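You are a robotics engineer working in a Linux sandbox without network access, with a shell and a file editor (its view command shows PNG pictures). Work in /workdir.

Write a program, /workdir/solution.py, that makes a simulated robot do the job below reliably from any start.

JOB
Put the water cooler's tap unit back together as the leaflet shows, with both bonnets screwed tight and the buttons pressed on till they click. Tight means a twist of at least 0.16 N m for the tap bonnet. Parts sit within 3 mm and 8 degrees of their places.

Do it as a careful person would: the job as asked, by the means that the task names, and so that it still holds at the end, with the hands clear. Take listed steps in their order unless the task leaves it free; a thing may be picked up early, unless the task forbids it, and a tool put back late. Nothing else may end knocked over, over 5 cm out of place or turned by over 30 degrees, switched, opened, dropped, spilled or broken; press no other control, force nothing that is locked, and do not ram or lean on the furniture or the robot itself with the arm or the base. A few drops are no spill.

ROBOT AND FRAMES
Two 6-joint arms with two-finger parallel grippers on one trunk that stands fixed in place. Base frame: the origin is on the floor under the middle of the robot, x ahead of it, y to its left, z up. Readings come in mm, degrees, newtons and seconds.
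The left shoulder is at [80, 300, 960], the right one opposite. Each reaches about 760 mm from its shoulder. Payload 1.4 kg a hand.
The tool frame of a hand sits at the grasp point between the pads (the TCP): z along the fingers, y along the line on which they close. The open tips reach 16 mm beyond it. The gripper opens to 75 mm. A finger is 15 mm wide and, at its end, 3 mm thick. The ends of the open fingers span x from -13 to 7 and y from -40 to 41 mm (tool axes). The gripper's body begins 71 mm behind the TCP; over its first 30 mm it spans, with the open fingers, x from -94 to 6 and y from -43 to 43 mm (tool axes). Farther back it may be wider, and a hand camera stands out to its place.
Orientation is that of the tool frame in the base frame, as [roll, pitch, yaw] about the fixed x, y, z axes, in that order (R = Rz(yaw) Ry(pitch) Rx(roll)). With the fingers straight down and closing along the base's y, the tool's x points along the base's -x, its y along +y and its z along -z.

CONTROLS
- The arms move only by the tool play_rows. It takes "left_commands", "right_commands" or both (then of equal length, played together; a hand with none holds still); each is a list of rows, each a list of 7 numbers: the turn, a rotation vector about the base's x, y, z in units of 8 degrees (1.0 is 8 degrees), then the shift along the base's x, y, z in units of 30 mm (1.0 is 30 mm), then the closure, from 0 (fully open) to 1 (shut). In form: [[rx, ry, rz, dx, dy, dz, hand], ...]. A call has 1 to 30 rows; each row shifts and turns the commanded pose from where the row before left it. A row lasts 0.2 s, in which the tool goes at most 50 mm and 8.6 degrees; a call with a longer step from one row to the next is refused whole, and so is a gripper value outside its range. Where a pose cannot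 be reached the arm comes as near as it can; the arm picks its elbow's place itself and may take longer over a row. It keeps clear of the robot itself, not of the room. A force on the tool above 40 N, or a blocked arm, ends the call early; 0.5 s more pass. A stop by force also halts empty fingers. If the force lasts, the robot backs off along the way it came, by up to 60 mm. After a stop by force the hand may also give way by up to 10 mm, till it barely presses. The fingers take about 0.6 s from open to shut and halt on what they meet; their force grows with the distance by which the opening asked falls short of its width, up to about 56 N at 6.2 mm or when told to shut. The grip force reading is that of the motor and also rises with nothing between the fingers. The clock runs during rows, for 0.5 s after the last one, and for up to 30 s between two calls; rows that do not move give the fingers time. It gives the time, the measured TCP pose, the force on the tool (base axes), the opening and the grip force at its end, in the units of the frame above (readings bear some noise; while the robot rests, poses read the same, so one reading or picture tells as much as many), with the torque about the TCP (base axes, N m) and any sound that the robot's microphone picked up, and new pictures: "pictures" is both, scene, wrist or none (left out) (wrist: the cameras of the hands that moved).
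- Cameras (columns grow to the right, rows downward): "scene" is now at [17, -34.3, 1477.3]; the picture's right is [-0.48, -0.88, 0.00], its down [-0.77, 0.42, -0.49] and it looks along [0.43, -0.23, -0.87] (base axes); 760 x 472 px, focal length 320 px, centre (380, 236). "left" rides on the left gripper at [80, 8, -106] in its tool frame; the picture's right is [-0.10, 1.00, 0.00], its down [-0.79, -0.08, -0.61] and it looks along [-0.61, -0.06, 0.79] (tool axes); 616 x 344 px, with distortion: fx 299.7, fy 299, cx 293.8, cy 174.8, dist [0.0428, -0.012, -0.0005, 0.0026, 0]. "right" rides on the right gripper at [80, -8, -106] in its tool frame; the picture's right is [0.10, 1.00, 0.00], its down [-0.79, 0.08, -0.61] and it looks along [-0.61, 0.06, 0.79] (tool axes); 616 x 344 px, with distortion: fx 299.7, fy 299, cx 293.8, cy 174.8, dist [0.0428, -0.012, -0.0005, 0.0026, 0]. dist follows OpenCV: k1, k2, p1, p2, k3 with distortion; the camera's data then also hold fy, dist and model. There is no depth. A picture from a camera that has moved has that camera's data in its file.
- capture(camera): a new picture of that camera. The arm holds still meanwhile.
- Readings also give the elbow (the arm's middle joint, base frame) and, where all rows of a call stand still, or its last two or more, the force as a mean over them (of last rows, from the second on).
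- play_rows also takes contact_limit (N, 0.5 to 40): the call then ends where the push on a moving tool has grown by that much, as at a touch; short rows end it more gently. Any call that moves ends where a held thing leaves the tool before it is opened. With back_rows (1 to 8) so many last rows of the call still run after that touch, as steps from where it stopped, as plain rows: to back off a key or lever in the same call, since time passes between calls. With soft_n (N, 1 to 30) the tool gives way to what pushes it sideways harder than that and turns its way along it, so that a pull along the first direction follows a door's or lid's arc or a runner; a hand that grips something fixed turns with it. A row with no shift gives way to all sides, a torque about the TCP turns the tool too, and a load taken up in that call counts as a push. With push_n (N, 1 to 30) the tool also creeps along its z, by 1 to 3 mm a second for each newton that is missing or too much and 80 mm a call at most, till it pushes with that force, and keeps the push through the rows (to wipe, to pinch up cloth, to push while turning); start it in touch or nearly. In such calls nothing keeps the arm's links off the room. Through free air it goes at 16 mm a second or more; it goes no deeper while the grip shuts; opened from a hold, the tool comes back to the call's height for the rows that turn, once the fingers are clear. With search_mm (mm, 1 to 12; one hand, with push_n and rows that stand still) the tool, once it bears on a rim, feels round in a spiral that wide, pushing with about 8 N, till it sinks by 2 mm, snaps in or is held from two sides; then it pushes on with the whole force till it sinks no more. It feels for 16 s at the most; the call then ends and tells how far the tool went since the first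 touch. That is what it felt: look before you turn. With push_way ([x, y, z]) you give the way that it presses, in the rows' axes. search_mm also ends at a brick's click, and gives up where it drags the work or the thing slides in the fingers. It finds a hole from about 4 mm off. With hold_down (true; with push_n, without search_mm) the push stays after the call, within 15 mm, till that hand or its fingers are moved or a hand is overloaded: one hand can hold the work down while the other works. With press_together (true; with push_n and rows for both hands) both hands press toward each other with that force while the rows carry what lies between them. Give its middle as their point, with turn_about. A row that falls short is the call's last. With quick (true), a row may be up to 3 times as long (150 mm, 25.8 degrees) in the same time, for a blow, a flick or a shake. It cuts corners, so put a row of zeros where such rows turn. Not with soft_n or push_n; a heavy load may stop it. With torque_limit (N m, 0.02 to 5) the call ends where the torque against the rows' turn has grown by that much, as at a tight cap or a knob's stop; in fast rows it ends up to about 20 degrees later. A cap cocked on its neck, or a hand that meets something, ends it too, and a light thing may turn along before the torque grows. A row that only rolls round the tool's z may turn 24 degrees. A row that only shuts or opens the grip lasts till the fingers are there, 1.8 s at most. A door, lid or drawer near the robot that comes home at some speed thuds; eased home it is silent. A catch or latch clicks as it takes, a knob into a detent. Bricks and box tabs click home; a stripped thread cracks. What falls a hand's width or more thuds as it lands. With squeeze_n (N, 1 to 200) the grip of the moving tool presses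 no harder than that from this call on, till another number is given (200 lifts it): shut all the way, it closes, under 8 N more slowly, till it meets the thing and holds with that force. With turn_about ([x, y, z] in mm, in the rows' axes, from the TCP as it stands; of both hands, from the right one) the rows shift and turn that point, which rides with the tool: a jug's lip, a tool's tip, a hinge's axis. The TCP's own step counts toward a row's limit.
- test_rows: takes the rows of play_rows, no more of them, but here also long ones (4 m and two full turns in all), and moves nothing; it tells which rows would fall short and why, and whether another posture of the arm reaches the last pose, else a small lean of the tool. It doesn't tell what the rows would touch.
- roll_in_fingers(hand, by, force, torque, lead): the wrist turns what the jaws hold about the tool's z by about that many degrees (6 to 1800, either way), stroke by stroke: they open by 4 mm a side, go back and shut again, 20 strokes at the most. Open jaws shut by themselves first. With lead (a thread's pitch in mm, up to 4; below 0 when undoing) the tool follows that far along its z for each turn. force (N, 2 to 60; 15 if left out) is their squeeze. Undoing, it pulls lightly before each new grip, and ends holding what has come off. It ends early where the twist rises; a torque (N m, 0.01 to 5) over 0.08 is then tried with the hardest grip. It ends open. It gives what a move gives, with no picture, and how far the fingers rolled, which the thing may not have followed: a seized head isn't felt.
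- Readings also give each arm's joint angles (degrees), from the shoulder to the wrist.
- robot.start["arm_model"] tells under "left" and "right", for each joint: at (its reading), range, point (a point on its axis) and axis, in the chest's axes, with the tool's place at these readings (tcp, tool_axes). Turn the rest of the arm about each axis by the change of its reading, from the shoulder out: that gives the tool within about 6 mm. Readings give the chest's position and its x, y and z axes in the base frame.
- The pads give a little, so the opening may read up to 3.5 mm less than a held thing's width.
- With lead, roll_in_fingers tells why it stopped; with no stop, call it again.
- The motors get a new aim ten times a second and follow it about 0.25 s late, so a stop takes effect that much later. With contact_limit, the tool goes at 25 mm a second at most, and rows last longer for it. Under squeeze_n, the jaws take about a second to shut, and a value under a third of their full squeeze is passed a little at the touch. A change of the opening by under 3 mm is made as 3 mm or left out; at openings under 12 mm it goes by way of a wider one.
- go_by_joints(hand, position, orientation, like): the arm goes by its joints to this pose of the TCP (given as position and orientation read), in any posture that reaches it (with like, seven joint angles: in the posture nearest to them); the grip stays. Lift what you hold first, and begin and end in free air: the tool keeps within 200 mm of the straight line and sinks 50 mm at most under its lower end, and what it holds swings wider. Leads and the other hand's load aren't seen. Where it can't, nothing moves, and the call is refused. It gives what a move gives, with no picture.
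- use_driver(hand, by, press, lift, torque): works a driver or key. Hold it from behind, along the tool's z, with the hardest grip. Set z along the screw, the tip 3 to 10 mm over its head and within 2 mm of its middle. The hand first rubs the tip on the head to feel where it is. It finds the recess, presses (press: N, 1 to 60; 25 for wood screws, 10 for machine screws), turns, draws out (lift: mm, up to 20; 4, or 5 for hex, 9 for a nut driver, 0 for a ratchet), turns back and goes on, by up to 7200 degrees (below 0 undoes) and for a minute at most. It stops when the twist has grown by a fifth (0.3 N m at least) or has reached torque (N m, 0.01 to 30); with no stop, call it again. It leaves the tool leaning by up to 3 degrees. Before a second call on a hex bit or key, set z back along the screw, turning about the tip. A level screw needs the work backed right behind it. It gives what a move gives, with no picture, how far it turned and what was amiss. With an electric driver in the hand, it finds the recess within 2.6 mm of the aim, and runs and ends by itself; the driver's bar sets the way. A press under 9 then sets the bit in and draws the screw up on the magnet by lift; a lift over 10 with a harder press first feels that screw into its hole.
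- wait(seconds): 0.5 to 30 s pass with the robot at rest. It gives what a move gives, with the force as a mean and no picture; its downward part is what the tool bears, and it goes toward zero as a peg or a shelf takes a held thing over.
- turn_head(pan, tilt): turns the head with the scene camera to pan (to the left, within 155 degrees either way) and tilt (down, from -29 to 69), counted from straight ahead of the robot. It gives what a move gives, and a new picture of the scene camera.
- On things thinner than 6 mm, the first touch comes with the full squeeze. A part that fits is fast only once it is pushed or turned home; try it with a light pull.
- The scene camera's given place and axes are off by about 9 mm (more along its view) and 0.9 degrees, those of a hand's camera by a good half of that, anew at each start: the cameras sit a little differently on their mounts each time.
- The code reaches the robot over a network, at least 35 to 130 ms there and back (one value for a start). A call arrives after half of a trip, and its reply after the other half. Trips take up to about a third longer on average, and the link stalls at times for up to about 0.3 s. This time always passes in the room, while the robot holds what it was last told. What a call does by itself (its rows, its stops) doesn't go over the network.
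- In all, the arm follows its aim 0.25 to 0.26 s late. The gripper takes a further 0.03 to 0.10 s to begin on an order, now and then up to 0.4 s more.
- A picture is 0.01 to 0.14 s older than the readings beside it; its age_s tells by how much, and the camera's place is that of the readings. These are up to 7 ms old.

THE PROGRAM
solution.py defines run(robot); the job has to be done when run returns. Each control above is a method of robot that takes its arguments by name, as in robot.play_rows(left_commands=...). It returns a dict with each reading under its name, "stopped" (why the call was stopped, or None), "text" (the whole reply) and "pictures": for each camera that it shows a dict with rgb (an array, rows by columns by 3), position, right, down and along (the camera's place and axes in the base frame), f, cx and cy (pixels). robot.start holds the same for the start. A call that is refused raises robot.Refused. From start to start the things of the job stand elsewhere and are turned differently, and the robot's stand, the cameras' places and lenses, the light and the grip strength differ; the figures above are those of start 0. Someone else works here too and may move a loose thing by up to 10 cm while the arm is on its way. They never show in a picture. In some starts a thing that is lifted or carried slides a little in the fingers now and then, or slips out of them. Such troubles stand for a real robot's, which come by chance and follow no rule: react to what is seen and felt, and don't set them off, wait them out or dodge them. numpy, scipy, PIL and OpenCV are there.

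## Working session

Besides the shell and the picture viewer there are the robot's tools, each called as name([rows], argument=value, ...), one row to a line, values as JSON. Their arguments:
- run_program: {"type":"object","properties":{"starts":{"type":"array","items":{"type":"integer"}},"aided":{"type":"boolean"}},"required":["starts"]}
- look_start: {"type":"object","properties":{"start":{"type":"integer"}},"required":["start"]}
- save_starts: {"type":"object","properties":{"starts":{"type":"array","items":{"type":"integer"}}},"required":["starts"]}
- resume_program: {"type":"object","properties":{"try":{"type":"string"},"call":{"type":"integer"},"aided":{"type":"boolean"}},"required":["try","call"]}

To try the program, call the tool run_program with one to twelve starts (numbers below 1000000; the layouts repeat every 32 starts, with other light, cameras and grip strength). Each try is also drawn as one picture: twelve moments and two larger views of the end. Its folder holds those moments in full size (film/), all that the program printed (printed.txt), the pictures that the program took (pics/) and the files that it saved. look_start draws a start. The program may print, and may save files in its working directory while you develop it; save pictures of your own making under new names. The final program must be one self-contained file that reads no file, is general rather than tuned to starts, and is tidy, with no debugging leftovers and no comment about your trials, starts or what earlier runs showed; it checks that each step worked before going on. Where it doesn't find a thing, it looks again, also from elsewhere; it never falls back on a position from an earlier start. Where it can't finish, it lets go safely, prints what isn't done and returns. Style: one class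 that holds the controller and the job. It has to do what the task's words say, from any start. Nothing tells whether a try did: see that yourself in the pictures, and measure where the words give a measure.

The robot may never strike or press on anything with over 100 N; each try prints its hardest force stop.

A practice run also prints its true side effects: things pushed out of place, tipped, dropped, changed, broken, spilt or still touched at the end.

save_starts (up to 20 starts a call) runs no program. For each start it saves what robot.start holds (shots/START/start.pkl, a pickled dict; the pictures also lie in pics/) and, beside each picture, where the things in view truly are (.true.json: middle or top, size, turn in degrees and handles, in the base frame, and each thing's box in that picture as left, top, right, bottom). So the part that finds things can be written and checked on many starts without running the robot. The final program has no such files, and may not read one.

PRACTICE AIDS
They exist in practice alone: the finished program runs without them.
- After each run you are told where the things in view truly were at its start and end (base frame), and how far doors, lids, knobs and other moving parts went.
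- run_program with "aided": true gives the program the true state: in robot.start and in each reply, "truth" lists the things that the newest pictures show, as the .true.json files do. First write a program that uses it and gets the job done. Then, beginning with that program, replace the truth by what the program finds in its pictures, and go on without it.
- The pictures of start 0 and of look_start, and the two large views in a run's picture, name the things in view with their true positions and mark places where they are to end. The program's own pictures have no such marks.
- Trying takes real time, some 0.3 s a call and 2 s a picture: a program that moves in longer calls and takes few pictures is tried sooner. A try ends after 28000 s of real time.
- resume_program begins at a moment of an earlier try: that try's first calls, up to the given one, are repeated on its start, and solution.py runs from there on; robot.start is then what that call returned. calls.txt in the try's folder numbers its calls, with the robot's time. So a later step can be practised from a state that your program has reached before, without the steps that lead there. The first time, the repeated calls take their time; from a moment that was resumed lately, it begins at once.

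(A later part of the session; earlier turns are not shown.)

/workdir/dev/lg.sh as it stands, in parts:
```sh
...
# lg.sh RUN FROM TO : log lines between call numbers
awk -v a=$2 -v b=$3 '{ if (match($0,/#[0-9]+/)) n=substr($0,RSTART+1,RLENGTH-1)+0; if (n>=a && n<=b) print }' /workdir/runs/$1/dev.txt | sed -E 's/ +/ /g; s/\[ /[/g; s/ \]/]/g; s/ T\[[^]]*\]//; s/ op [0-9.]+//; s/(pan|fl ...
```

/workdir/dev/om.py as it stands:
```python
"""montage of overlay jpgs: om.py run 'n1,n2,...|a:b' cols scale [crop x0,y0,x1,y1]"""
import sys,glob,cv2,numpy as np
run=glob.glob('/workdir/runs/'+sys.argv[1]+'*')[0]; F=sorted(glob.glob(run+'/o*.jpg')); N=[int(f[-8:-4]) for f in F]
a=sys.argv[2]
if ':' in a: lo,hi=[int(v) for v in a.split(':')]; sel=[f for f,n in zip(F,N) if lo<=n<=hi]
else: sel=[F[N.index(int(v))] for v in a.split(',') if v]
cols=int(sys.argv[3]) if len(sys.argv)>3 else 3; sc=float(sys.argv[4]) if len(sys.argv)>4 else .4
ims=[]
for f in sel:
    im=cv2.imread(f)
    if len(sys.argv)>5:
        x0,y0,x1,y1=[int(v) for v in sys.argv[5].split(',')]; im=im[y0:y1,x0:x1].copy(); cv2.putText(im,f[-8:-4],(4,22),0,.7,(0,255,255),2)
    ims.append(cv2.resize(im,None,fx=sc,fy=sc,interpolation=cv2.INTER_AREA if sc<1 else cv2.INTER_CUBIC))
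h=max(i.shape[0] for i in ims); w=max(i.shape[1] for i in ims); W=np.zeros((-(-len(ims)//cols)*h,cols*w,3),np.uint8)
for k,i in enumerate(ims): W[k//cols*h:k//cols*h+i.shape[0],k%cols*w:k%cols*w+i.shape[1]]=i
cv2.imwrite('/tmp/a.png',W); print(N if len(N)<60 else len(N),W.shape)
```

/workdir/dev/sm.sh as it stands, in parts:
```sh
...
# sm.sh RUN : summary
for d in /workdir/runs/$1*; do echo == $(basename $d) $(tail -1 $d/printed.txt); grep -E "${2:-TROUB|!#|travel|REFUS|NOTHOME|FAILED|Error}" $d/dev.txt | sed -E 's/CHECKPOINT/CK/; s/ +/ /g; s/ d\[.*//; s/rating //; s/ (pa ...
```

```bash
cd /workdir && cat src/e_find.py
```

```text
    # ------------------------------------------------------------ finding things

    def find_mat(self, view):
        """Places the mat where its outline holds the most teal. Returns whether its edges fit there."""
        x, y = np.mgrid[0:1000:4, -800:800:4]
        pixels = self.pixels(view, np.dstack([x, y, np.full(x.shape, TABLE)])).reshape(*x.shape, 2)
        red, green, blue = np.moveaxis(sample(np.log(view.rgb.astype(np.float32) + 5), pixels), -1, 0)
        teal = (green - red > 0.2) & (np.abs(blue - green) < 0.6 * (green - red))
        size = np.ptp(MAT.corners, axis=0)[1::-1] / 4
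        score = cv2.blur(teal.astype(np.float32), tuple(size.round().astype(int)), borderType=cv2.BORDER_CONSTANT)
        best = np.unravel_index(score.argmax(), x.shape)
        frame = shift(x[best] - MAT.middle[0], y[best], TABLE)
        self.put(self.mat, None, frame, (0, 0, 0.05), (12, 12, 0))
        self.put(self.unit, self.mat, frame, (0, 0, 0.1), (0.4, 0.4, 0))
        return score.max() > 0.3 and self.fit([view], [self.unit, self.mat], 0.6, 4) >= 0.6

    def chart(self, view, floor=0):
        """Keeps a picture for searching: its camera's place over the mat, and what it shows at a floor's height."""
        mat, cells = self.where(self.mat), CHART + floor * Z
        view.back, view.lens, view.floor = inverse(self.where(view.camera)) @ mat, self.lens(view), floor
        pixels = self.pixels(view, carry(mat, cells)).reshape(*CHART.shape[:2], 2)
        free = in_picture(view.lens, pixels[1::3, 1::3], 3)
        free[free] = ~self.covered(view, carry(mat, cells[1::3, 1::3][free]))
        free = cv2.resize(cv2.erode(free.astype(np.uint8), None), CHART.shape[1::-1], interpolation=cv2.INTER_NEAREST) > 0
        red, green, blue = cv2.split(np.log(cv2.GaussianBlur(view.rgb.astype(np.float32), (0, 0), 0.7) + 5))
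        view.colours = cv2.merge([(red + green + blue) / 3, red - green, blue - (red + green) / 2])
        view.chart = sample(view.colours, pixels)
        on_mat = free & (np.abs(CHART - MAT.middle) < np.ptp(MAT.corners, axis=0) / 2 + 20 * Z).all(2)
        if on_mat.sum() > 300:
            view.camera.teal = np.median(view.chart[on_mat], axis=0)
        view.colours, view.chart = view.colours - view.camera.teal, view.chart - view.camera.teal
        sight = inverse(view.back)[:3, 3] - cells
        view.weight = free * unit(sight)[..., 2] ** 4 * 1e5 / (sight ** 2).sum(2)
        return view

    @staticmethod
    def colour_misfit(colours, part):
        *colour, spread = COLOURS[part.name]
        return (((colours - np.float32(colour)) / np.float32([0.5, spread, spread])) ** 2).sum(-1)

    def candidates(self, views, part, rest, allowed):
        """Poses at which the part's footprint has its colour and stands out from what is round it."""
        weight = sum(view.weight for view in views)
        chart = (sum(view.chart * view.weight[..., None] for view in views) / (weight[..., None] + 1e-9)).astype(np.float32)
        half, lying = int(part.model.radius / CELL) + 6, abs(rest[2, 2]) < 0.9
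        yaws = np.arange(0, 180, 6 if part.model.radius > 50 else 20 if lying else 180) * DEG
        scores, seen = [], (weight > 0).astype(np.float32)
        for yaw in yaws:
            footprint = np.zeros((2 * half + 1,) * 2, np.float32)
            corners = carry(turn(Z * yaw) @ rest, part.model.corners)[:, 1::-1] / CELL + half
            cv2.fillConvexPoly(footprint, cv2.convexHull(corners.round().astype(np.int32)), 1)
            kernels = cv2.erode(footprint, None), cv2.dilate(footprint, None, iterations=5) - cv2.dilate(footprint, None)
            inside, around = (cv2.filter2D(chart, -1, k) / (cv2.filter2D(seen, -1, k)[..., None] + 1) for k in kernels)
            contrast = np.linalg.norm((inside - around) * np.float32([0.6, 1, 1]), axis=2)
            scores.append(np.sqrt(contrast) / (1 + self.colour_misfit(inside, part) / 8))
        score, best = np.max(scores, axis=0) * allowed * seen, np.argmax(scores, axis=0)
        peaks = np.argwhere((score == cv2.dilate(score, None, iterations=5)) & (score > 0))
        peaks = peaks[np.argsort(-score[tuple(peaks.T)])[:12]]
        return [shift(*CHART[i, k, :2]) @ turn(Z * (yaws[best[i, k]] + flip)) @ rest
                for i, k in peaks for flip in (0, np.pi)[:1 + lying]]

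    def verify(self, views, part, frame, stages=((2.0, 3, 2), (0.7, 3, 1))):
        """Slides a pose to where the part's edges fit all pictures best. Gives its merit and that pose.

        Each stage has a stride, a number of strides to either side and a blur. A plain sighting has a merit over 1.
        """
        model = part.model
        inner = np.vstack([0.55 * piece.corners + 0.45 * piece.middle for piece in model.pieces])
        turns = (-1, -0.5, 0, 0.5, 1) if abs(frame[2, 2]) < 0.9 or model.radius > 50 else (0,)
        for stride, count, blur in stages:
            middle, span = carry(frame, model.middle), range(-count, count + 1)
            steps = np.array(list(product(turns, span, span))) * [3 / model.radius, 1, 1] * stride
            merits, total, misfit, reach = np.zeros(len(steps)), 0.15, 0, int(stride * count / CELL)
            cells = tuple(slice(max(index - reach, 0), index + reach + 1) for index in chart_cell(middle))
            for view in sorted(views, key=lambda view: -view.weight[cells].max())[:5]:
                weight, placed = np.sqrt(view.weight[cells].max()), view.back @ frame
                if not weight:
                    break
                marks = outline(model, view.lens, placed, max(2, model.radius / 10))
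                marks = subset(marks, ~hidden(model.walls, inverse(placed)[:3, 3], marks.points, -0.25))
                pixels, ahead = (project(view.lens, carry(placed, marks.points + k * marks.way)) for k in (0, 0.1))
                bins = np.round(azimuth((ahead - pixels).T) * 8 / np.pi + 4).astype(int) % 8
                rates = pixel_rates(view.lens, shift(*-middle) @ inverse(view.back), carry(frame, marks.points) - middle)
                spots = (pixels + 0.5 + (rates[..., 2:5] @ steps.T).transpose(2, 0, 1)).astype(int).clip(0, view.lens.size - 1)
                merits += weight * self.blurred_maps(view, blur)[bins, spots[..., 1], spots[..., 0]].mean(1, float)
                colour = np.median(sample(view.colours, project(view.lens, carry(placed, inner))), axis=0)
                misfit += weight * min(self.colour_misfit(colour, part), 12 if len(views) > 1 else 30)
                total += weight
            yaw, dx, dy = steps[merits.argmax()]
            frame = shift(*middle + [dx, dy, 0]) @ turn(Z * yaw) @ shift(*-middle) @ frame
        return merits.max() / (total + misfit / 8) / (0.035 if model.radius > 50 else 0.06), frame

    def search_area(self, floor):
        """Cells of the chart where a lost part may lie: on the free table, or on a higher floor in the drip tray."""
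        coarse = CHART[::2, ::2].reshape(-1, 3)
        if floor:
            allowed = (np.abs(carry(inverse(self.local(self.unit)), coarse))[:, :2] < (40, 90)).all(1)
        else:
            taken = np.array([bounds(inverse(self.where(self.mat)) @ self.where(thing), piece.corners)
                              for thing in self.things if thing.known for piece in thing.model.pieces])
            allowed = (coarse[:, 0] > TABLE_EDGE) & np.all([distances(box[None], coarse)[0] > 5 for box in taken], axis=0)
        return allowed.reshape(CHART[::2, ::2].shape[:2]).repeat(2, 0).repeat(2, 1)

    def locate(self, views, part, rests):
        """Looks for a part in charted pictures. Gives the two likeliest poses, each after its merit."""
        part.known, floor = False, views[0].floor
        allowed = self.search_area(floor)
        found = [self.verify(views, part, frame) for rest in rests for frame in self.candidates(views, part, rest, allowed)]
        if max((merit for merit, _ in found), default=0) < 1.6 and part.model.radius < 30:
            tiles = CHART[8::17, 8::17][cv2.dilate(allowed.astype(np.uint8), None, iterations=8)[8::17, 8::17] > 0]
            likely = [carry(frame, part.model.middle) for _, frame in sorted(found, key=lambda match: -match[0])[:6]]
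            for rest in rests if floor else rests[:1]:
                lying = abs(rest[2, 2]) < 0.9
                for (x, y, _), yaw in product(likely if lying and not floor else tiles, range(0, 360, 30 if lying else 360)):
                    rough = self.verify(views, part, shift(x, y) @ turn(Z * yaw * DEG) @ rest, ((2.5, 7, 2),))[1]
                    found.append(self.verify(views, part, rough, ((0.8, 3, 1),)))
        best = []
        for merit, frame in sorted(found, key=lambda match: -match[0]):
            middle = carry(frame, part.model.middle)
            cell, misses = chart_cell(middle), sum(np.linalg.norm(middle - miss) < 12 for miss in part.misses)
            if allowed[cell] and merit > 0.45 and misses < 3 and len(best) < 2:
                best.append((merit, self.where(self.mat) @ frame))
                cv2.circle(allowed.view(np.uint8), (int(cell[1]), int(cell[0])), 15, 0, -1)
        return best

    def lay(self, part, frame, turns, shifts):
        """Believes that a part lies on the table at this pose."""
        middle = carry(inverse(self.where(self.mat)) @ frame, part.model.middle)
        self.put(part, self.mat, frame, (0, 0, turns), (shifts, shifts, 0.3), middle)

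    def confirm(self, view, part, frame, rests):
        """Tries a part's ways of lying round a likely place on a fresh picture. Returns whether one fits."""
        spot, options = carry(frame, part.model.middle) * [1, 1, 0] + TABLE * Z, [frame]
        for rest in rests:
            yaws = range(0, 360, 30) if abs(rest[2, 2]) < 0.9 else (0,)
            options += [shift(*spot) @ turn(Z * yaw * DEG) @ rest for yaw in yaws if part.model.radius < 50]
        supports = []
        for option in options:
            self.lay(part, option, 10, 5)
            supports.append(self.fit([view], [part], np.inf))
        self.lay(part, options[np.argmax(supports)], 10, 5)
        if part.kind == 'grille' or view.floor:
            self.loosen(part, (6, 6, 0), (0, 0, 4 if part.kind == 'grille' else 2))
        need = self.least_support(part) + 0.12
        fits = self.fit([view], [part], need, 3) >= need
        others = [self.middle(other) for other in self.parts if other.known and other.parent is self.mat and other is not part]
        part.known = (fits and self.verify([view], part, self.local(part), ((0.7, 1, 1),))[0] > 0.9
                      and all(np.linalg.norm(self.middle(part) - other) > 8 for other in others))
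        return part.known

    def bottom(self, part):
        """Height of a part's lowest point over the table."""
        return carry(self.where(part), part.model.corners)[:, 2].min() - TABLE

    def middle(self, thing):
        return carry(self.where(thing), thing.model.middle)
```

```bash
cd /workdir && dev/lg.sh 044_start30 700 735 175 | grep -v "^ settle"; echo ...; dev/lg.sh 044_start30 778 865 175 | grep -v "^ settle"; cat src/c_see.py | sed -n '/def fit(/,$p'
```

```text
 #707 L un74 un81 sp74 @left [-136.6 44.9 51.3] ax[1.4 0.6] y-29.2 d[-1.1 -0.5 -0.1] t1
 > mate #707
 !#708 stopped in row 12 (left hand): the held thing left the tool; the commanded pose is now the measured one
 TROUBLE #708 the spring slipped out
 > search_seat #708
 > search_tray #714
 locate 2 spring [(1.6, [556.0, 109.0, 786.0]), (1.2, [543.0, 29.0, 786.0])]
 confirm True ['0.74', '0.70', '0.61', '0.59', '0.58', '0.57'] @mat [14.3 69.5 46.7] ax[-1.4 57.3] y-88.9 d[99.8 52.1 38.6] t0
 PLAN spring 1 left grasp 5 lean 42 rating 20.6 to [-0. 52.1 192.] [0. 0. 1.] 1s
 > take #723
 #726 L un87 sp73 @mat [66.9 203.6 0.2] ax[0. 0.] y0.8 d[0.5 0.2 0.8] t0
 #728 L un88 sp91 @mat [66.9 203.7 0.2] ax[0. 0.] y0.8 d[0.6 0.2 0.8] t0
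 #730 L un92 sp65 @mat [67.1 203. 0.2] ax[0. 0.] y0.8 d[0.7 -0.5 0.7] t0
...
 > take #778
 #782 L un91 sp50 sp53 @mat [14.5 70. 46.8] ax[-1.3 57.3] y-89.0 d[99.9 52.6 38.6] t0
 #786 L un85 sp42 sp77 @mat [10.1 79.1 47.7] ax[-1.9 57.2] y-89.4 d[95.5 61.9 39.2] t0
 TROUBLE #786 the spring has moved
 PLAN spring -1 left grasp 7 lean 53 rating 16.8 to [0. -52.1 192.] [0. 0. 1.] 1s
 > take #788
 #791 L un86 sp33 sp71 @mat [24. 87.4 47.9] ax[1.3 57.2] y-88.3 d[110. 70. 39.3] t0
 TROUBLE #791 the spring has moved
 PLAN spring -1 left grasp 11 lean 90 rating 16.8 to [-0. -52.1 192.] [0. 0. 1.] 1s
 > take #792
 #796 L un82 sp08 sp40 UNSEEN @mat [24. 87.4 47.9] ax[1.3 57.2] y-88.3 d[110. 69.9 39.3] t0
 TROUBLE #796 the spring has moved
 > search_seat #796
 > search_tray #802
 locate 2 spring [(1.5, [557.0, 109.0, 786.0]), (1.3, [530.0, 41.0, 789.0])]
 confirm True ['0.70', '0.67', '0.65', '0.61', '0.55', '0.54'] @mat [14.3 69.5 46.7] ax[-1.6 57.3] y91.2 d[99.6 52.2 38.8] t0
 PLAN spring -1 left grasp 5 lean 42 rating 12.0 to [0. -52.1 192.] [0. 0. 1.] 1s
 > take #811
 #815 L un88 sp53 sp54 @mat [15.1 69.4 45.8] ax[-1.9 57.3] y91.3 d[100.4 52. 37.9] t0
 #817 L un85 sp43 sp69 @mat [33.3 58. 45.9] ax[0.1 57.3] y-90.8 d[118.7 40.4 37.8] t0
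 TROUBLE #817 the spring has moved
 PLAN drag spring left [0. 75.4 0.] rating 12.2 [0.4 -0.8 -0.5] [6.3 22.3 15.9] 22s
 > drag #819
 #822 L un81 sp29 sp42 UNSEEN @mat [33.3 58. 45.9] ax[0.1 57.3] y-90.8 d[118.7 40.4 37.8] t0
 TROUBLE #822 the spring has moved
 > search_seat #822
 > search_tray #828
 locate 2 spring [(1.7, [558.0, 109.0, 786.0]), (1.5, [529.0, 42.0, 789.0])]
 confirm True ['0.69', '0.69', '0.65', '0.62', '0.62', '0.59'] @mat [14.3 69.6 46.4] ax[1.1 57.2] y-90.1 d[100. 52.3 38.1] t0
 PLAN drag spring left [-20.1 34.8 0.] rating 15.9 [0.5 -0.7 -0.5] [6.3 -22.3 15.9] 5s
 > drag #837
 #840 L un78 sp53 sp62 @mat [20. 67.2 38.1] ax[2.6 57.2] y-90.9 d[105.9 49.7 29.7] t0
 TROUBLE #840 the spring has moved
 PLAN drag spring left [0. 40.2 0.] rating 10.2 [0.5 -0.7 -0.5] [6.3 22.3 15.9] 4s
 > drag #841
 #844 L un77 sp64 @mat [19.5 66.7 37.6] ax[3.1 57.1] y-91.2 d[105.5 49.2 29.2] t0
 #847 L un78 sp21 sp41 UNSEEN @mat [19.5 66.7 37.6] ax[3.1 57.1] y-91.2 d[105.5 49.2 29.2] t0
 #849 L un77 sp08 sp29 UNSEEN @mat [19.6 66.7 37.6] ax[3.1 57.1] y-91.2 d[105.6 49.2 29.1] t0
 > search_seat #857
 INSTALLED spring -1
 CHECKPOINT bonnet1 call 863 t 1497.0 cpu 171
 PLAN bonnet 1 left grasp 4 lean 80 rating 23.1 to [0. 52.1 169.] [0. 0. 1.] 1s
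 > take #865
    def fit(self, views, group, need=0.55, tries=1):
        """Matches things to pictures and learns from them if the share of edges found reaches need.

        Returns that share, or -1 where the pictures can't show them.
        """
        sizes = [thing.states[6] for thing in group]
        self.state[sizes] = self.doubt[sizes] = self.doubt[:, sizes] = 0
        self.doubt[sizes, sizes] = 0.25 ** 2
        prior, matches = self.state, []
        for attempt in range(tries):
            start = best.state if attempt % 3 else prior
            self.state = start
            self.state = start + self.search(views, group, np.random.default_rng(attempt))
            matches.append(self.refine(views, group, prior, (6, 5, 4, 3, 3, 2, 1.6)[0 if attempt % 2 else 4:]))
            best = max(matches, key=lambda match: match.support)
            if best.support > 0.82:
                break
        self.state = prior
        if best.support > 0:
            self.report_fit(views, group, *best.details, best.support)
        if best.support >= need:
            self.state = best.state
            self.doubt -= (best.learnt + best.learnt.T) / 2
        return best.support

    def report_fit(self, *details):
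        pass
```

```bash
cd /workdir && export OMP_NUM_THREADS=1; sed -n '1,/def fit(/p' src/c_see.py | head -265; rm -f /tmp/a.png; python3 dev/om.py 044_start30 714:722,858:862 3 0.5
```

```text
class TapUnitJob:
    """Controller and job. One Kalman filter holds the arms' errors and every thing's pose."""

    # ------------------------------------------------------------ what is known

    def set_up_beliefs(self, start):
        self.state, self.doubt, self.things = np.zeros(0), np.zeros((0, 0)), []
        self.head = self.add_thing('head', None, None, np.eye(4), [0] * 7)
        self.eye = self.add_thing('scene', None, self.head, np.eye(4), [0.8 * DEG] * 3 + [7, 7, 10, 0.006])
        self.add_thing('plate', MOUNT_PLATE, None, np.eye(4), [0] * 7)
        self.mat = self.add_thing('mat', MAT, None, shift(390, 0, TABLE), [0] * 7)
        self.unit = self.add_thing('unit', UNIT, self.mat, np.eye(4), [0] * 7)
        for frame, corners in SURROUNDINGS:
            self.things.append(SimpleNamespace(name='room', model=shape([corners]), parent=self.mat, frame=frame,
                                               known=True, states=self.head.states, arm=False))
        self.parts = [self.add_thing(name, SHAPES[name.split()[-1]], self.mat, np.eye(4), [0] * 7) for name in PARTS]
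        for part in self.parts:
            part.kind, part.known, part.doubted = part.name.split()[-1], False, False
            part.home, part.drags, part.misses = None, 0, []
        self.hands = [self.add_hand(name, side, start) for name, side in zip(HANDS, (1, -1))]

    def add_states(self, spreads):
        first, count = len(self.state), len(spreads)
        self.state = np.r_[self.state, np.zeros(count)]
        self.doubt = np.pad(self.doubt, (0, count))
        self.doubt[first:, first:] = np.diag(np.square(spreads))
        return np.arange(first, first + count)

    def add_thing(self, name, model, parent, frame, spreads):
        """Its states: turn and shift in the parent's axes, and the error of its size or lens."""
        thing = SimpleNamespace(name=name, model=model, parent=parent, frame=frame, known=model is not None,
                                states=self.add_states(spreads), arm=False)
        self.things.append(thing)
        return thing

    def add_hand(self, name, side, start):
        """Its states: each joint's fixed error, its drift with the posture, and the shoulder's shift."""
        hand = SimpleNamespace(name=name, side=side, shoulder=np.array([60, 300 * side, 960.0]), arm=True, held=None,
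                               states=self.add_states([*JOINT_ERROR, *DRIFT, 2, 2, 2]))
        frames, link = forward(hand.shoulder, TRUED_POSTURE), np.eye(15)
        link[12:, :6] = -joint_twists(frames, frames[-1, :3, 3])[3:]
        own = np.ix_(hand.states, hand.states)
        self.doubt[own] = link @ self.doubt[own] @ link.T
        reading = self.tool_reading(hand, start)
        hand.joints, hand.opening, hand.lash = backward(hand.shoulder, reading), start[name + '_opening'], 0
        mount = inverse(reading) @ camera_pose(start['pictures'][name])
        hand.mount = mount
        hand.camera = self.add_thing(name, None, hand, mount, [0.5 * DEG] * 3 + [4, 4, 5.5, 0.004])
        hand.fingers = [self.add_thing('finger', model, hand, np.eye(4), [0, 0, 0, 0, 0.15, 0, 0])
                        for model in FINGERS]
        for model in (PALM, STALK):
            self.add_thing('body', model, hand, np.eye(4), [0] * 7)
        self.note_posture(hand, reading, hand.opening)
        return hand

    @staticmethod
    def tool_reading(hand, reply):
        axes = Rotation.from_euler('xyz', reply[hand.name + '_orientation'], degrees=True).as_matrix()
        return pose(axes, reply[hand.name + '_position'])

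    def note_posture(self, hand, reading, opening):
        joints = backward(hand.shoulder, reading)
        if np.isnan(joints).any():
            joints = hand.joints
        moved = np.abs(joints - hand.joints)
        keep = np.exp(-np.linalg.norm(moved) / (60 * DEG) - 0.04 * np.minimum(moved / (0.3 * DEG), 1))
        drift = hand.states[6:12]
        self.state[drift] *= keep
        self.doubt[drift] *= keep[:, None]
        self.doubt[:, drift] *= keep
        self.doubt[drift, drift] += (1 - keep ** 2) * DRIFT ** 2
        frames = forward(hand.shoulder, joints)
        hand.lash = (hand.lash + hand.joints - joints).clip(-BACKLASH, BACKLASH)
        hand.joints, hand.opening = joints, opening
        hand.flex = -FLEX * joint_twists(frames, carry(frames[-1], HAND_MASS_CENTRE))[5]
        for finger, side in zip(hand.fingers, (1, -1)):
            finger.frame = shift(y=side * opening / 2)

    def joint_error(self, hand):
        return self.state[hand.states[:6]] + self.state[hand.states[6:12]] + hand.flex + hand.lash

    def true_joints(self, hand):
        return hand.joints + self.joint_error(hand)

    def base(self, hand):
        return hand.shoulder + self.state[hand.states[12:]]

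    def links(self, hand, joints=None):
        return forward(self.base(hand), self.true_joints(hand) if joints is None else joints)

    def where(self, thing):
        if thing is None:
            return np.eye(4)
        if thing.arm:
            return self.links(thing)[-1]
        return self.where(thing.parent) @ self.local(thing)

    def local(self, thing):
        change = self.state[thing.states]
        return pose(turn(change[:3]) @ thing.frame, thing.frame[:3, 3] + change[3:6])

    def twists(self, thing):
        """How a thing's true pose changes with the states."""
        if thing is None:
            return np.zeros((6, len(self.state)))
        if thing.arm:
            out = self.twists(None)
            out[:, thing.states[:12]] = np.tile(joint_twists(self.links(thing), 0), 2)
            out[3:, thing.states[12:]] = np.eye(3)
            return out
        out, axes = self.twists(thing.parent), self.where(thing.parent)[:3, :3]
        out[:3, thing.states[:3]] = out[3:, thing.states[3:6]] = axes
        out[3:, thing.states[:3]] = skew(self.where(thing)[:3, 3]) @ axes
        return out

    def put(self, thing, parent, frame, turns, shifts, about=None):
        """Believe afresh that a thing is at this world pose and rides with this parent."""
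        thing.parent, thing.frame, thing.known = parent, inverse(self.where(parent)) @ frame, True
        self.state[thing.states] = self.doubt[thing.states] = self.doubt[:, thing.states] = 0
        self.loosen(thing, turns, shifts, about)

    def loosen(self, thing, turns, shifts, about=None):
        """Adds doubt: turns in degrees about a point, and shifts, both in the parent's frame. A round part has no spin."""
        spread = np.eye(6)
        if about is not None:
            spread[3:, :3] = skew(about - self.local(thing)[:3, 3])
        spread = spread * np.r_[np.ones(3) * turns * DEG, np.ones(3) * shifts]
        if thing.model.radius < 50:
            axis = self.local(thing)[:3, 2]
            spread[:3] -= np.outer(axis, axis @ spread[:3])
        self.doubt[np.ix_(thing.states[:6], thing.states[:6])] += spread @ spread.T

    # ------------------------------------------------------------ fitting models to pictures

    def open_view(self, name, picture):
        if name == 'scene':
            camera, self.head.frame = self.eye, camera_pose(picture)
        else:
            hand = self.hands[HANDS.index(name)]
            camera = hand.camera
            self.note_posture(hand, camera_pose(picture) @ inverse(hand.mount), hand.opening)
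        return SimpleNamespace(camera=camera, rgb=picture['rgb'], given=lens_of(picture),
                               image=edge_image(picture['rgb']), maps={})

    def lens(self, view):
        zoom = 1 + self.state[view.camera.states[6]]
        return SimpleNamespace(**{**vars(view.given), 'focal': view.given.focal * zoom})

    def pixels(self, view, points):
        local = carry(inverse(self.where(view.camera)), np.reshape(points, (-1, 3)))
        return np.where(local[:, 2:] > 15, project(self.lens(view), local), -100)

    def covered(self, view, points, owner=None):
        """Which world points lie behind a known thing or an arm."""
        eye, out = self.where(view.camera)[:3, 3], np.zeros(len(points), bool)
        for thing in self.things:
            if thing.known and not (thing.model is STALK and thing.parent is view.camera.parent):
                back = inverse(self.where(thing))
                margin = -0.25 if thing is owner else 0.8
                out[~out] = hidden(thing.model.walls, carry(back, eye), carry(back, points[~out]), margin)
        for hand in self.hands:
            if view.camera is not hand.camera:
                rays, centres = (eye - points)[:, None], arm_balls(self.links(hand))
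                along = (((centres - points[:, None]) * rays).sum(2) / (rays ** 2).sum(2)).clip(0, 1)
                miss = np.linalg.norm(points[:, None] + along[..., None] * rays - centres, axis=2)
                out |= (miss < ARM_BALLS[:, 4]).any(1)
        return out

    def trace(self, view, thing):
        """Edge points of a thing that the picture should show."""
        frame, lens = self.where(thing), self.lens(view)
        placed = inverse(self.where(view.camera)) @ frame
        marks = outline(thing.model, lens, placed, 2.5 if thing.model.radius < 80 else 4.0)
        points = carry(frame, marks.points)
        marks = subset(marks, in_picture(lens, self.pixels(view, points), 4) & (points[:, 2] > TABLE - 3))
        return subset(marks, ~self.covered(view, carry(frame, marks.points), thing))

    def linearise(self, traces):
        """Pixels and normals of traced edges, and how they move: pixels = rates @ gains @ states."""
        pixels, normals, rates, gains = [], [], [], []
        for number, (view, thing, marks) in enumerate(traces):
            frame, lens = self.where(thing), self.lens(view)
            swell = (marks.points - thing.model.middle) @ frame[:3, :3].T / thing.model.radius
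            points = carry(frame, marks.points) + swell * self.state[thing.states[6]]
            here, moves = self.pixels(view, points), pixel_rates(lens, self.where(view.camera), points)
            normal = unit(self.pixels(view, points + 0.1 * marks.way @ frame[:3, :3].T) - here)[:, ::-1] * [1, -1]
            rate = np.zeros((len(points), 2, 8 * len(traces)))
            rate[:, :, 8 * number:8 * number + 8] = np.dstack([moves, moves[..., 3:] @ swell[..., None], here - lens.centre])
            gain = np.vstack([self.twists(thing) - self.twists(view.camera), np.zeros((2, len(self.state)))])
            gain[6, thing.states[6]] = gain[7, view.camera.states[6]] = 1
            for pile, item in zip((pixels, normals, rates, gains), (here, normal, rate, gain)):
                pile.append(item)
        return [np.concatenate(pile) for pile in (pixels, normals, rates, gains)]

    def trace_all(self, views, group):
        """The traces of all things in all pictures, and for each point the number of its trace."""
        traces = [(view, thing, self.trace(view, thing)) for view, thing in product(views, group)]
        traces = [trace for trace in traces if len(trace[2].points)]
        return traces, np.repeat(np.arange(len(traces)), [len(marks.points) for _, _, marks in traces])

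    def blurred_maps(self, view, blur):
        if not view.maps:
            view.maps[0] = np.array(edge_maps(view.image), np.float16)
        if blur not in view.maps:
            view.maps[blur] = np.array([(cv2.GaussianBlur(m, (0, 0), blur) - cv2.blur(m, (8 * blur + 1,) * 2))
                                        * np.sqrt(blur) for m in view.maps[0].astype(np.float32)], np.float16)
        return view.maps[blur]

    def search(self, views, group, random):
        """Anneal random guesses over all that the doubt allows; gives the best change of state."""
        traces, owners = self.trace_all(views, group)
        if len(owners) < 12:
            return 0
        pixels, normals, rates, gains = self.linearise(traces)
        some = np.linspace(0, len(pixels) - 1, min(len(pixels), 220)).astype(int)
        pixels, rates, owners = pixels[some], rates[some], owners[some]
        bins = np.round(np.arctan2(normals[some, 1], normals[some, 0]) * 8 / np.pi).astype(int) % 8
        values, vectors = np.linalg.eigh(self.doubt)
        root = vectors * np.sqrt(values.clip(0))
        moves, sizes, ways = np.linalg.svd(rates.reshape(2 * len(pixels), -1) @ gains @ root, full_matrices=False)
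        count = min(int((sizes > 0.8 * np.sqrt(len(pixels))).sum()), 8)
        if not count:
            return 0
        moves, spread = (moves * sizes)[:, :count].T.astype(np.float32), sizes[:count] / np.sqrt(len(pixels))
        guesses = 1.2 * random.standard_normal((int(np.clip(60 * np.prod(spread.clip(1.5) / 1.5), 400, 8000)), count))
        for blur in (4, 4, 4, 2, 2, 2, 1, 1, 1)[0 if spread[0] > 6 else 4:]:
            spots = (pixels + 0.5 + (guesses @ moves).reshape(len(guesses), -1, 2)).astype(int)
            merit = 0
            for number, (view, _, _) in enumerate(traces):
                column, row = spots[:, owners == number].clip(0, view.given.size - 1).T
                merit += self.blurred_maps(view, blur)[bins[owners == number, None], row, column].sum(0, float) / len(pixels)
            best = guesses[np.argsort(0.002 * (guesses ** 2).sum(1) - merit)[:15 * blur]]
            step = np.minimum(0.6 * blur / spread, 0.6)
            guesses = np.vstack([best, np.repeat(best, 20, 0) + step * random.standard_normal((20 * len(best), count))])
        return root @ ways[:count].T @ best[0]

    def refine(self, views, group, prior, reaches):
        """Pulls the state onto the nearest edges. Gives the share of them found and the doubt removed."""
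        traces, owners = self.trace_all(views, group)
        if len(owners) < 12:
            return SimpleNamespace(support=-1, state=prior)
        for reach in reaches:
            pixels, normals, rates, gains = self.linearise(traces)
            offsets, strength = np.hstack([find_edges(view.image, pixels[owners == number], normals[owners == number], reach)
                                           for number, (view, _, _) in enumerate(traces)])
            rates, spread = np.einsum('na,nak->nk', normals, rates), self.doubt @ gains.T
            wanted, left = offsets + rates @ gains @ (self.state - prior), offsets
            trust = strength ** 4 / (strength ** 4 + 2.5 ** 4) / 0.5 ** 2 / (1 + np.bincount(owners) / 30)[owners]
            for scale in (reach / 2, reach / 3, reach / 3):
                weighted = rates.T * trust / (1 + (left / scale) ** 2) ** 2
                gain = spread @ np.linalg.inv(np.eye(len(gains)) + weighted @ rates @ gains @ spread)
                self.state = prior + gain @ weighted @ wanted
                left = wanted - rates @ gains @ (self.state - prior)
        return SimpleNamespace(support=np.mean((np.abs(left) < 0.8) & (strength > 1.6)), state=self.state,
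                               learnt=gain @ weighted @ rates @ spread.T, details=(traces, owners, pixels, normals, offsets, left, strength))

    def fit(self, views, group, need=0.55, tries=1):Traceback (most recent call last):
  File "/workdir/dev/om.py", line 5, in <module>
    if ':' in a: lo,hi=[int(v) for v in a.split(':')]; sel=[f for f,n in zip(F,N) if lo<=n<=hi]
                        ~~~^^^
ValueError: invalid literal for int() with base 10: '722,858'
```

View /tmp/a.png

```text
The path /tmp/a.png does not exist. Please provide a valid path.
```

```bash
cd /workdir && export OMP_NUM_THREADS=1; ls runs/044_start30 | grep -E "^o0(7[012]|8[56])" | tr '\n' ' '; rm -f /tmp/a.png; python3 dev/om.py 044_start30 712,713,714,718,721,722,860,861,862,863 2 0.6
```

```text
o0707.jpg o0713.jpg o0714.jpg o0717.jpg o0720.jpg o0722.jpg o0726.jpg o0728.jpg o0862.jpg o0863.jpg o0868.jpg Traceback (most recent call last):
  File "/workdir/dev/om.py", line 6, in <module>
    else: sel=[F[N.index(int(v))] for v in a.split(',') if v]
                 ~~~~~~~^^^^^^^^
ValueError: 712 is not in list
```

View /tmp/a.png

```text
The path /tmp/a.png does not exist. Please provide a valid path.
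```

```bash
cd /workdir && export OMP_NUM_THREADS=1; rm -f /tmp/a.png; python3 dev/om.py 044_start30 713,717,720,722,862,863 2 0.6
```

```text
352 (1239, 1478, 3)
```

View /tmp/a.png

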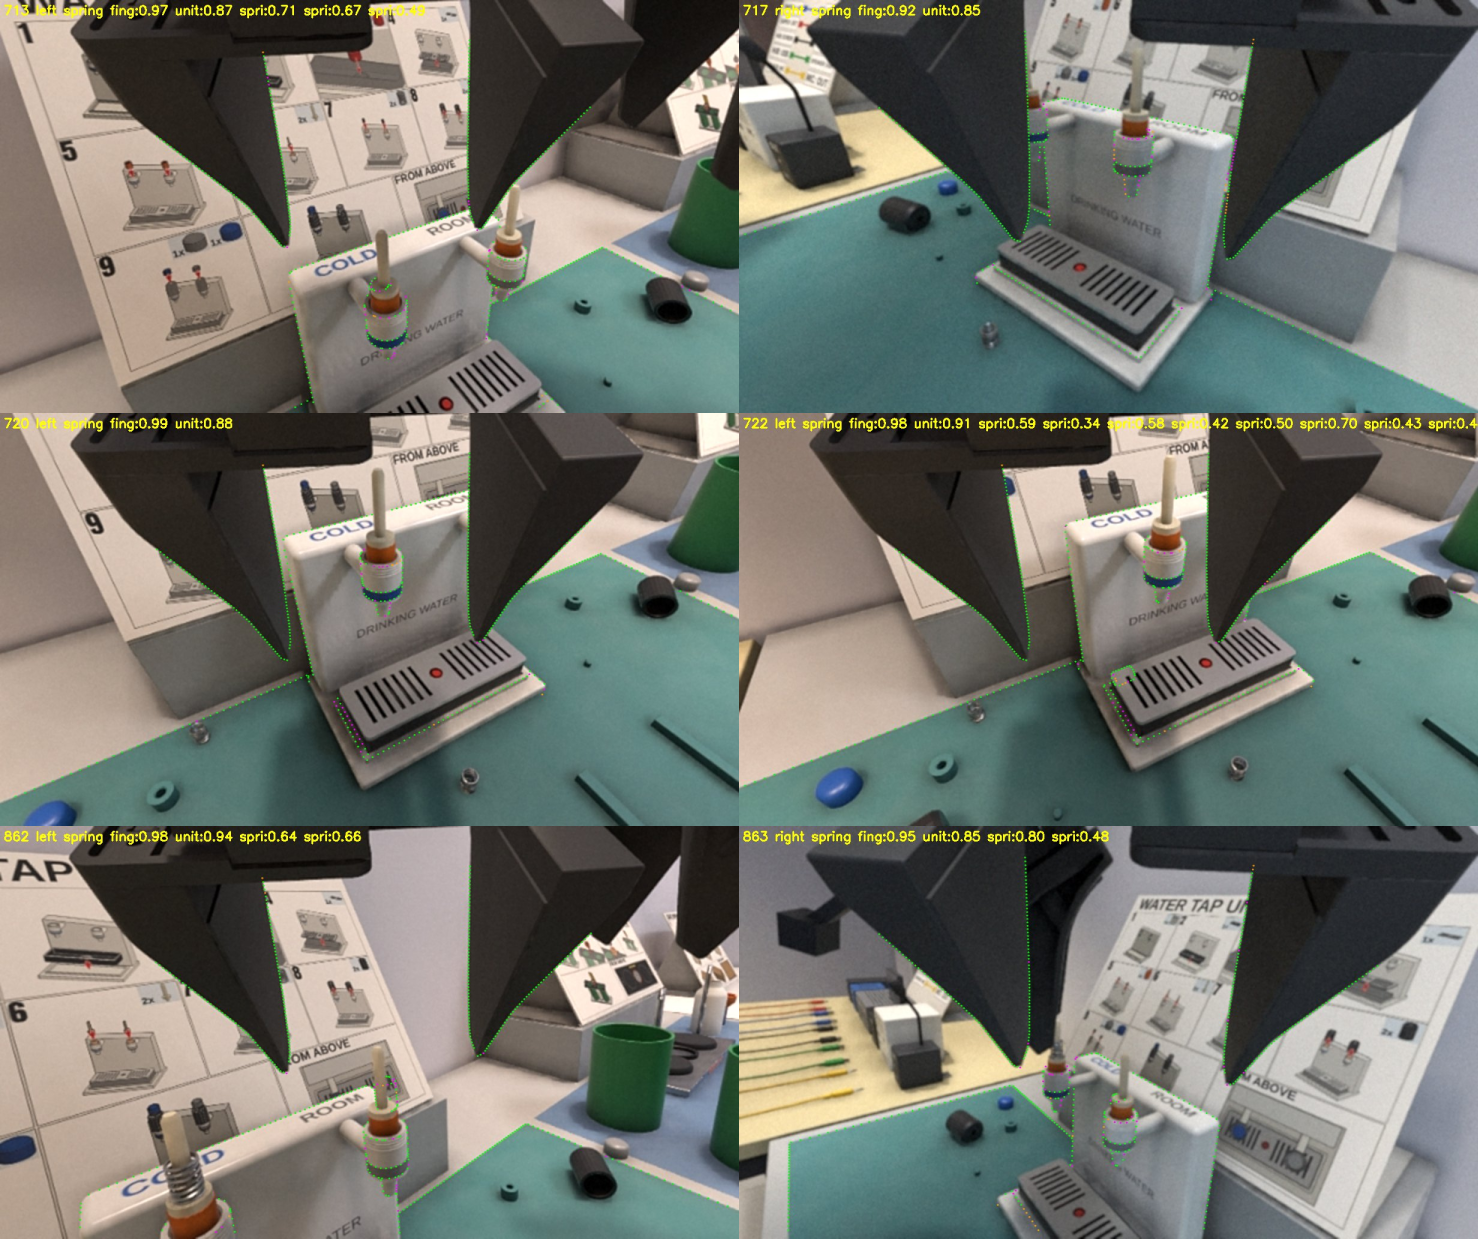

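```bash
cd /workdir && grep -E "DROP|TROUB|INSTALLED|FAILED|> (hunt|search|drag|lay)|PLAN|stopped in.*force|heard|NOTHOME" runs/044_start27/dev.txt | sed -E 's/ +/ /g; s/rating //; s/ to \[.*//; s/ (pan|plunger)@unit.*//' | cut -c1-100 | awk 'NR>8' | head -75
```

```text
 TROUBLE #141 the float slipped out
 > hunt #141
 PLAN float None right grasp 15 lean 115 18.7
 > lay_down #169
 PLAN float None left grasp 7 lean 53 18.5
 > lay_down #197
 PLAN float 0 left grasp 6 lean 48 17.7
 INSTALLED float 0
 PLAN grille None right grasp 14 lean 20 24.1
 > lay_down #304
 PLAN grille 0 left grasp 30 lean -20 13.5
 TROUBLE #323 the grille has moved
 PLAN grille 0 left grasp 30 lean -20 13.4
 NOTHOME grille behind [2.3 1.1] above [4.2 9.3]
 NOTHOME grille behind [-0.3 -0.1] above [3.4 5.6]
 NOTHOME grille behind [-0.1 0.2] above [4.3 2.6]
 NOTHOME grille behind [3.4 5.3] above [4.7 2.4]
 TROUBLE #443 the grille did not go home
 > lay_down #445
 PLAN grille 0 left grasp 29 lean -35 8.7
 NOTHOME grille behind [-0.5 -0.5] above [3.3 5.4]
 NOTHOME grille behind [-0.7 -0.5] above [2.9 5.4]
 NOTHOME grille behind [-0.8 0.1] above [4.9 3.4]
 TROUBLE #603 the grille fell off its seat
 > search_seat #603
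 > search_tray #607
 PLAN grille 0 left grasp 21 lean -20 5.4
 INSTALLED grille 0
 PLAN seal 1 left grasp 5 lean 42 22.5
 INSTALLED seal 1
 PLAN seal -1 left grasp 4 lean 35 21.5
 INSTALLED seal -1
 PLAN plunger 1 left grasp 5 lean 42 24.3
 TROUBLE #775 the plunger has moved
 > hunt #775
 PLAN plunger 1 right grasp 5 lean 42 20.9
 INSTALLED plunger 1
 PLAN plunger -1 left grasp 12 lean 90 15.2
 INSTALLED plunger -1
 PLAN spring 1 right grasp 5 lean 42 20.5
 INSTALLED spring 1
 PLAN spring -1 right grasp 5 lean 42 20.6
 INSTALLED spring -1
 PLAN bonnet 1 left grasp 3 lean 70 17.4
 NOTHOME bonnet behind [3.5 3.8] above [41. 41.]
 NOTHOME bonnet behind [3. 3.3] above [39.2 39.6]
 NOTHOME bonnet behind [4.3 4.2] above [40.4 40.6]
 NOTHOME bonnet behind [2.1 2. ] above [40.6 40.5]
 TROUBLE #1330 the bonnet did not go home
 !#1331 heard: thud
 > lay_down #1332
 PLAN bonnet 1 left grasp 3 lean 70 18.0
 NOTHOME bonnet behind [2.9 2.9] above [20.2 20. ]
 NOTHOME bonnet behind [2.8 2.9] above [20.7 20.2]
 NOTHOME bonnet behind [2.1 2.2] above [20.8 20.6]
 NOTHOME bonnet behind [2.6 2.8] above [20.3 20. ]
 TROUBLE #1832 the bonnet did not go home
 > lay_down #1835
 PLAN bonnet None right grasp 10 lean 140 20.5
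 TROUBLE #1858 the bonnet has moved
 PLAN bonnet None right grasp 10 lean 140 16.0
 > lay_down #1876
 PLAN bonnet 1 left grasp 2 lean 60 21.8
 INSTALLED bonnet 1
 PLAN bonnet None left grasp 22 lean 0 20.0
 > lay_down #2213
 PLAN bonnet -1 left grasp 3 lean 70 16.7
 NOTHOME bonnet behind [1.7 1.7] above [41. 41.1]
 NOTHOME bonnet behind [2.7 2.6] above [38.9 39.3]
 NOTHOME bonnet behind [1. 1.2] above [40.6 40.2]
 NOTHOME bonnet behind [-0.1 0.2] above [42.1 42.1]
 TROUBLE #2567 the bonnet did not go home
 > lay_down #2569
 PLAN bonnet None left grasp 22 lean 0 19.9
 > lay_down #2604
```

```bash
cd /workdir && awk '/CHECKPOINT bonnet1/,/TROUBLE #1330/' runs/044_start27/dev.txt | sed -E 's/ +/ /g; s/\[ /[/g; s/ \]/]/g; s/ T\[[^]]*\]//; s/ op [0-9.]+//; s/(pan|float|grille|seal|plunger|spring|bonnet|button)@/@/' | cut -c1-150 | head -60
```

```text
 CHECKPOINT bonnet1 call 988 t 1568.3 cpu 200
 PLAN bonnet 1 left grasp 3 lean 70 rating 17.4 to [0. 52.1 169.] [0. 0. 1.] 1s
 > take #990
 #994 L un99 bo88 @mat [198.7 315.1 17.4] ax[-30.4 48.5] y119.9 d[-0.8 0.6 0.4] t90
 settle 5 [0.4 0.9 0.2 -1.4 -0.4 0.4] 
 #1001 L un93 bo75 bo77 @mat [198.7 315.5 17.5] ax[-30.5 48.5] y119.9 d[-0.8 1. 0.5] t90
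 settle 1 [0.6 1.3 0.2 -0. 0.7 0.1] 
 #1004 L bo46 bo73 @mat [198.2 313.9 17.4] ax[-26.5 50.8] y119.9 d[-0.6 0.4 0.4] t90
 settle 5 [-0.6 2.9 -0.7 -0.7 -0.5 -1.] FAIL
 #1013 L un99 bo76 @left [191.2 318.3 63.] ax[-28.4 49.7] y43.8 d[-1.4 1.2 1.3] t90
 > mate #1013
 #1017 L bo77 @left [1.8 51.9 253.9] ax[1.1 -1.2] y-18.8 d[-1.4 1.4 0.9] t175
 #1022 L un97 pl99 bo78 bo76 R un80 pl85 bo56 bo58 @left [-0.7 55.1 235.6] ax[1.8 -1.1] y-19.6 d[0.4 0.7 0.6] t175
 settle 8 [-1. -5.2 -1.6 1.6 -1.9 0.7] FAIL
 #1032 L un92 pl91 bo76 bo78 R un84 pl63 bo59 bo65 @left [0.3 53.5 233.2] ax[5.2 -0.9] y-18.6 d[-0.2 1.2 1.1] t171
 settle 8 [-1.3 -1. 1.7 0.1 -0.6 -0.8] FAIL
 #1042 L un99 pl95 bo77 bo76 R un86 pl63 bo56 bo61 @left [2.1 52. 235.3] ax[0.9 -1.2] y-21.9 d[0.8 1.5 1.3] t175
 settle 8 [-0.2 -2.7 0.2 0.6 -0.4 -0.7] FAIL
 #1052 L un97 pl91 bo79 bo75 R un84 pl79 bo61 bo65 @left [1.6 52. 235.4] ax[2.6 -0.2] y-20.2 d[0. 0.9 1.4] t174
 settle 8 [-1.1 -3.4 0.4 -1.2 0.1 -0.5] FAIL
 #1062 L un99 pl91 bo77 bo75 R un83 pl82 bo60 bo64 @left [3.2 50.8 234.9] ax[3.3 -1.1] y-20.6 d[0.9 1.4 0.8] t173
 settle 6 [0.4 -0.6 0.9 0. -0.4 0.4] 
 nudge #1069 [0.2 -1.2 0.8 -0.5 -0.1 0.1] h 60.1 F[-1.3 -0.4 -1.9]
 nudge #1070 [-0.2 -1.6 0.6 -0.7 -0.6 0.2] h 55.3 F[-1.6 1.3 -1.4]
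 nudge #1071 [-0.5 -2.4 1. -0.3 0.7 1.4] h 49.4 F[-0.7 1. -0.1]
 nudge #1072 [-0.3 -1.2 1. -1.5 0.1 -1.9] h 46.8 F[0.5 0.9 -0.2]
 nudge #1073 [0.3 -0.9 0.9 -0.5 0.1 -0.7] h 42.9 F[0.2 -1. 0.6]
 nudge #1074 [-0.1 -1.1 0.5 -2. -0.4 -2.7] h 41.1 F[-0.3 0.1 0.4]
 nudge #1075 [0.5 -0.4 0.9 -2.7 1.3 -4.3] h 41.0 F[0.5 -0.4 0.9]
 nudge #1076 [0.3 -0.6 0.8 -2.4 0.7 -4.1] h 40.6 F[-1.1 0.1 -0.5]
 #1078 L un89 pl42 bo74 bo69 R un83 pl27 bo40 bo74 @left [4.5 50.5 210.4] ax[0.6 0.4] y-20.9 d[0.1 0.6 1.4] t176
 settle 2 [2.5 0.9 -0.8 -12.2 5. -22.] FAIL
 #1082 L un84 pl68 bo74 bo76 R un84 pl08 bo59 bo58 @left [13.9 45. 212.3] ax[-1. 2.8] y-19.5 d[0.9 0.2 1.3] t177
 settle 2 [3.5 4.4 0.2 -12.4 5.6 -22.2] FAIL
 #1086 L un91 pl55 bo72 bo74 R un86 pl25 bo49 bo52 @left [14.4 45.7 212.2] ax[-4.4 3.7] y-20.2 d[-0. 0.2 1.1] t177
 settle 2 [2.3 3.4 1.2 -11.5 5.9 -22.6] FAIL
 #1090 L un87 pl50 bo71 bo73 R un84 pl18 bo35 bo71 @left [13.4 45.8 211.7] ax[-3.2 2.] y-21.1 d[0.5 0.6 0.7] t179
 settle 2 [3.7 3.9 -0.1 -11.3 4.9 -21.9] FAIL
 #1094 L un85 pl48 bo72 bo70 R un85 pl09 bo65 bo67 @left [13.6 46.5 211.6] ax[-3.9 3.9] y-19.9 d[0.4 0.1 0.5] t177
 settle 2 [2.3 2.7 1.2 -12.2 5.6 -21.9] FAIL
 nudge #1097 [1.3 0.4 1.6 -0.4 0.6 -3.4] h 40.8 F[0.7 -0.1 1.4]
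 nudge #1098 [1.3 1.3 1.5 -4.4 1.9 -5.2] h 41.6 F[-1.4 1.6 4.2]
 nudge #1099 [1.5 0.5 0.8 -2.1 0.1 -3.7] h 40.7 F[0.9 -0.2 1.2]
 nudge #1100 [0.9 1.1 1.8 -4.3 1.7 -4.6] h 40.9 F[-1.4 0.9 4.]
 nudge #1101 [1.3 1.1 1.5 -4.5 1.9 -4.8] h 41.2 F[-0.1 0.6 1.9]
 > feel #1101
 nudge #1102 [1. -0.1 0.8 -0.8 -1.3 1.9] h 39.3 F[1.1 0.5 5.4]
 nudge #1103 [0.1 0.1 2.1 -1.4 -0. 0.3] h 39.0 F[0.5 0.3 5.1]
 nudge #1104 [-0.2 0.5 2.1 -0.6 0.2 -0.6] h 39.6 F[-1.8 -0.1 5.9]
 nudge #1105 [1.1 1. 1.3 -4.7 1.4 -0.8] h 40.4 F[-3.3 2. 9.1]
 nudge #1106 [0.6 0.1 1.9 -1.6 -0.3 1.2] h 39.2 F[0.5 0.7 5.2]
 nudge #1107 [0.6 -0.6 1.3 -2.1 0.3 0.1] h 39.1 F[0.5 -0.4 3.8]
 nudge #1108 [0.1 -0.1 1.5 -1.9 0.9 -0.5] h 39.6 F[-1.7 0.3 5.2]
 nudge #1109 [0.4 0.4 1.4 -3.1 2. -0.3] h 39.9 F[-2.4 1.5 6.8]
 nudge #1110 [1.1 -0.5 0.7 0.2 -0.7 0.5] h 39.4 F[-0.4 0.8 5.7]
 nudge #1111 [-0.2 -0.3 2.2 -0.6 -1.9 0.3] h 39.1 F[0.1 -0.5 5.3]
 nudge #1112 [-0.3 -0.6 2.3 -2. -1.1 0.1] h 39.0 F[1.8 -0.6 5.2]
 nudge #1113 [-0.3 -0.4 2.1 -1.5 -0.2 -0.5] h 39.4 F[-2. 1.2 5.6]
 #1117 L un86 pl37 bo75 bo74 R un83 pl50 bo54 bo64 @left [4.5 50.6 210.1] ax[0.3 0.1] y-22.3 d[-0. 0.7 1.1] t177
 NOTHOME bonnet behind [3.5 3.8] above [41. 41.] @unit [0.8 52.2 177.1] ax[0.2 0.1] y-0.0 d[-0.8 1.2 -0.5] t3
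```

```bash
cd /workdir && export OMP_NUM_THREADS=1; grep -E "bonnet" runs/044_start27/dev.txt | head -4 | cut -c1-200; ls runs/044_start27 | grep -E "^o00[2-4]" | tr '\n' ' '; grep -l "" /dev/null; rm -f /tmp/a.png; python3 - <<'E'
import glob,pickle,re
for f in sorted(glob.glob('/workdir/runs/044_start27/v00[1-5]*.pkl')):
    pass
E
python3 dev/om.py 044_start27 994,1001,1004,1013,1021,1022 2 0.6
```

```text
 locate 9 bonnet [(2.2, [467.0, -118.0, 757.0]), (1.8, [624.0, 364.0, 757.0])]
 confirm True ['0.69', '0.69', '0.67', '0.66', '0.65', '0.51'] bonnet@mat [   6.4 -161.6   17.4] ax[46.5 33.4] y36.1 d[-0.9  0.3  0.4] t90
 locate 10 bonnet [(1.8, [624.0, 364.0, 757.0])]
 confirm True ['0.83', '0.83', '0.76', '0.75', '0.52', '0.51'] bonnet@mat [198.6 315.5  17.4] ax[-30.8  48.3] y120.0 d[-0.4  1.3  0.4] t90
o0020.jpg o0023.jpg o0025.jpg o0027.jpg o0029.jpg o0031.jpg o0033.jpg o0036.jpg o0042.jpg o0044.jpg o0048.jpg 1011 (1239, 1478, 3)
```

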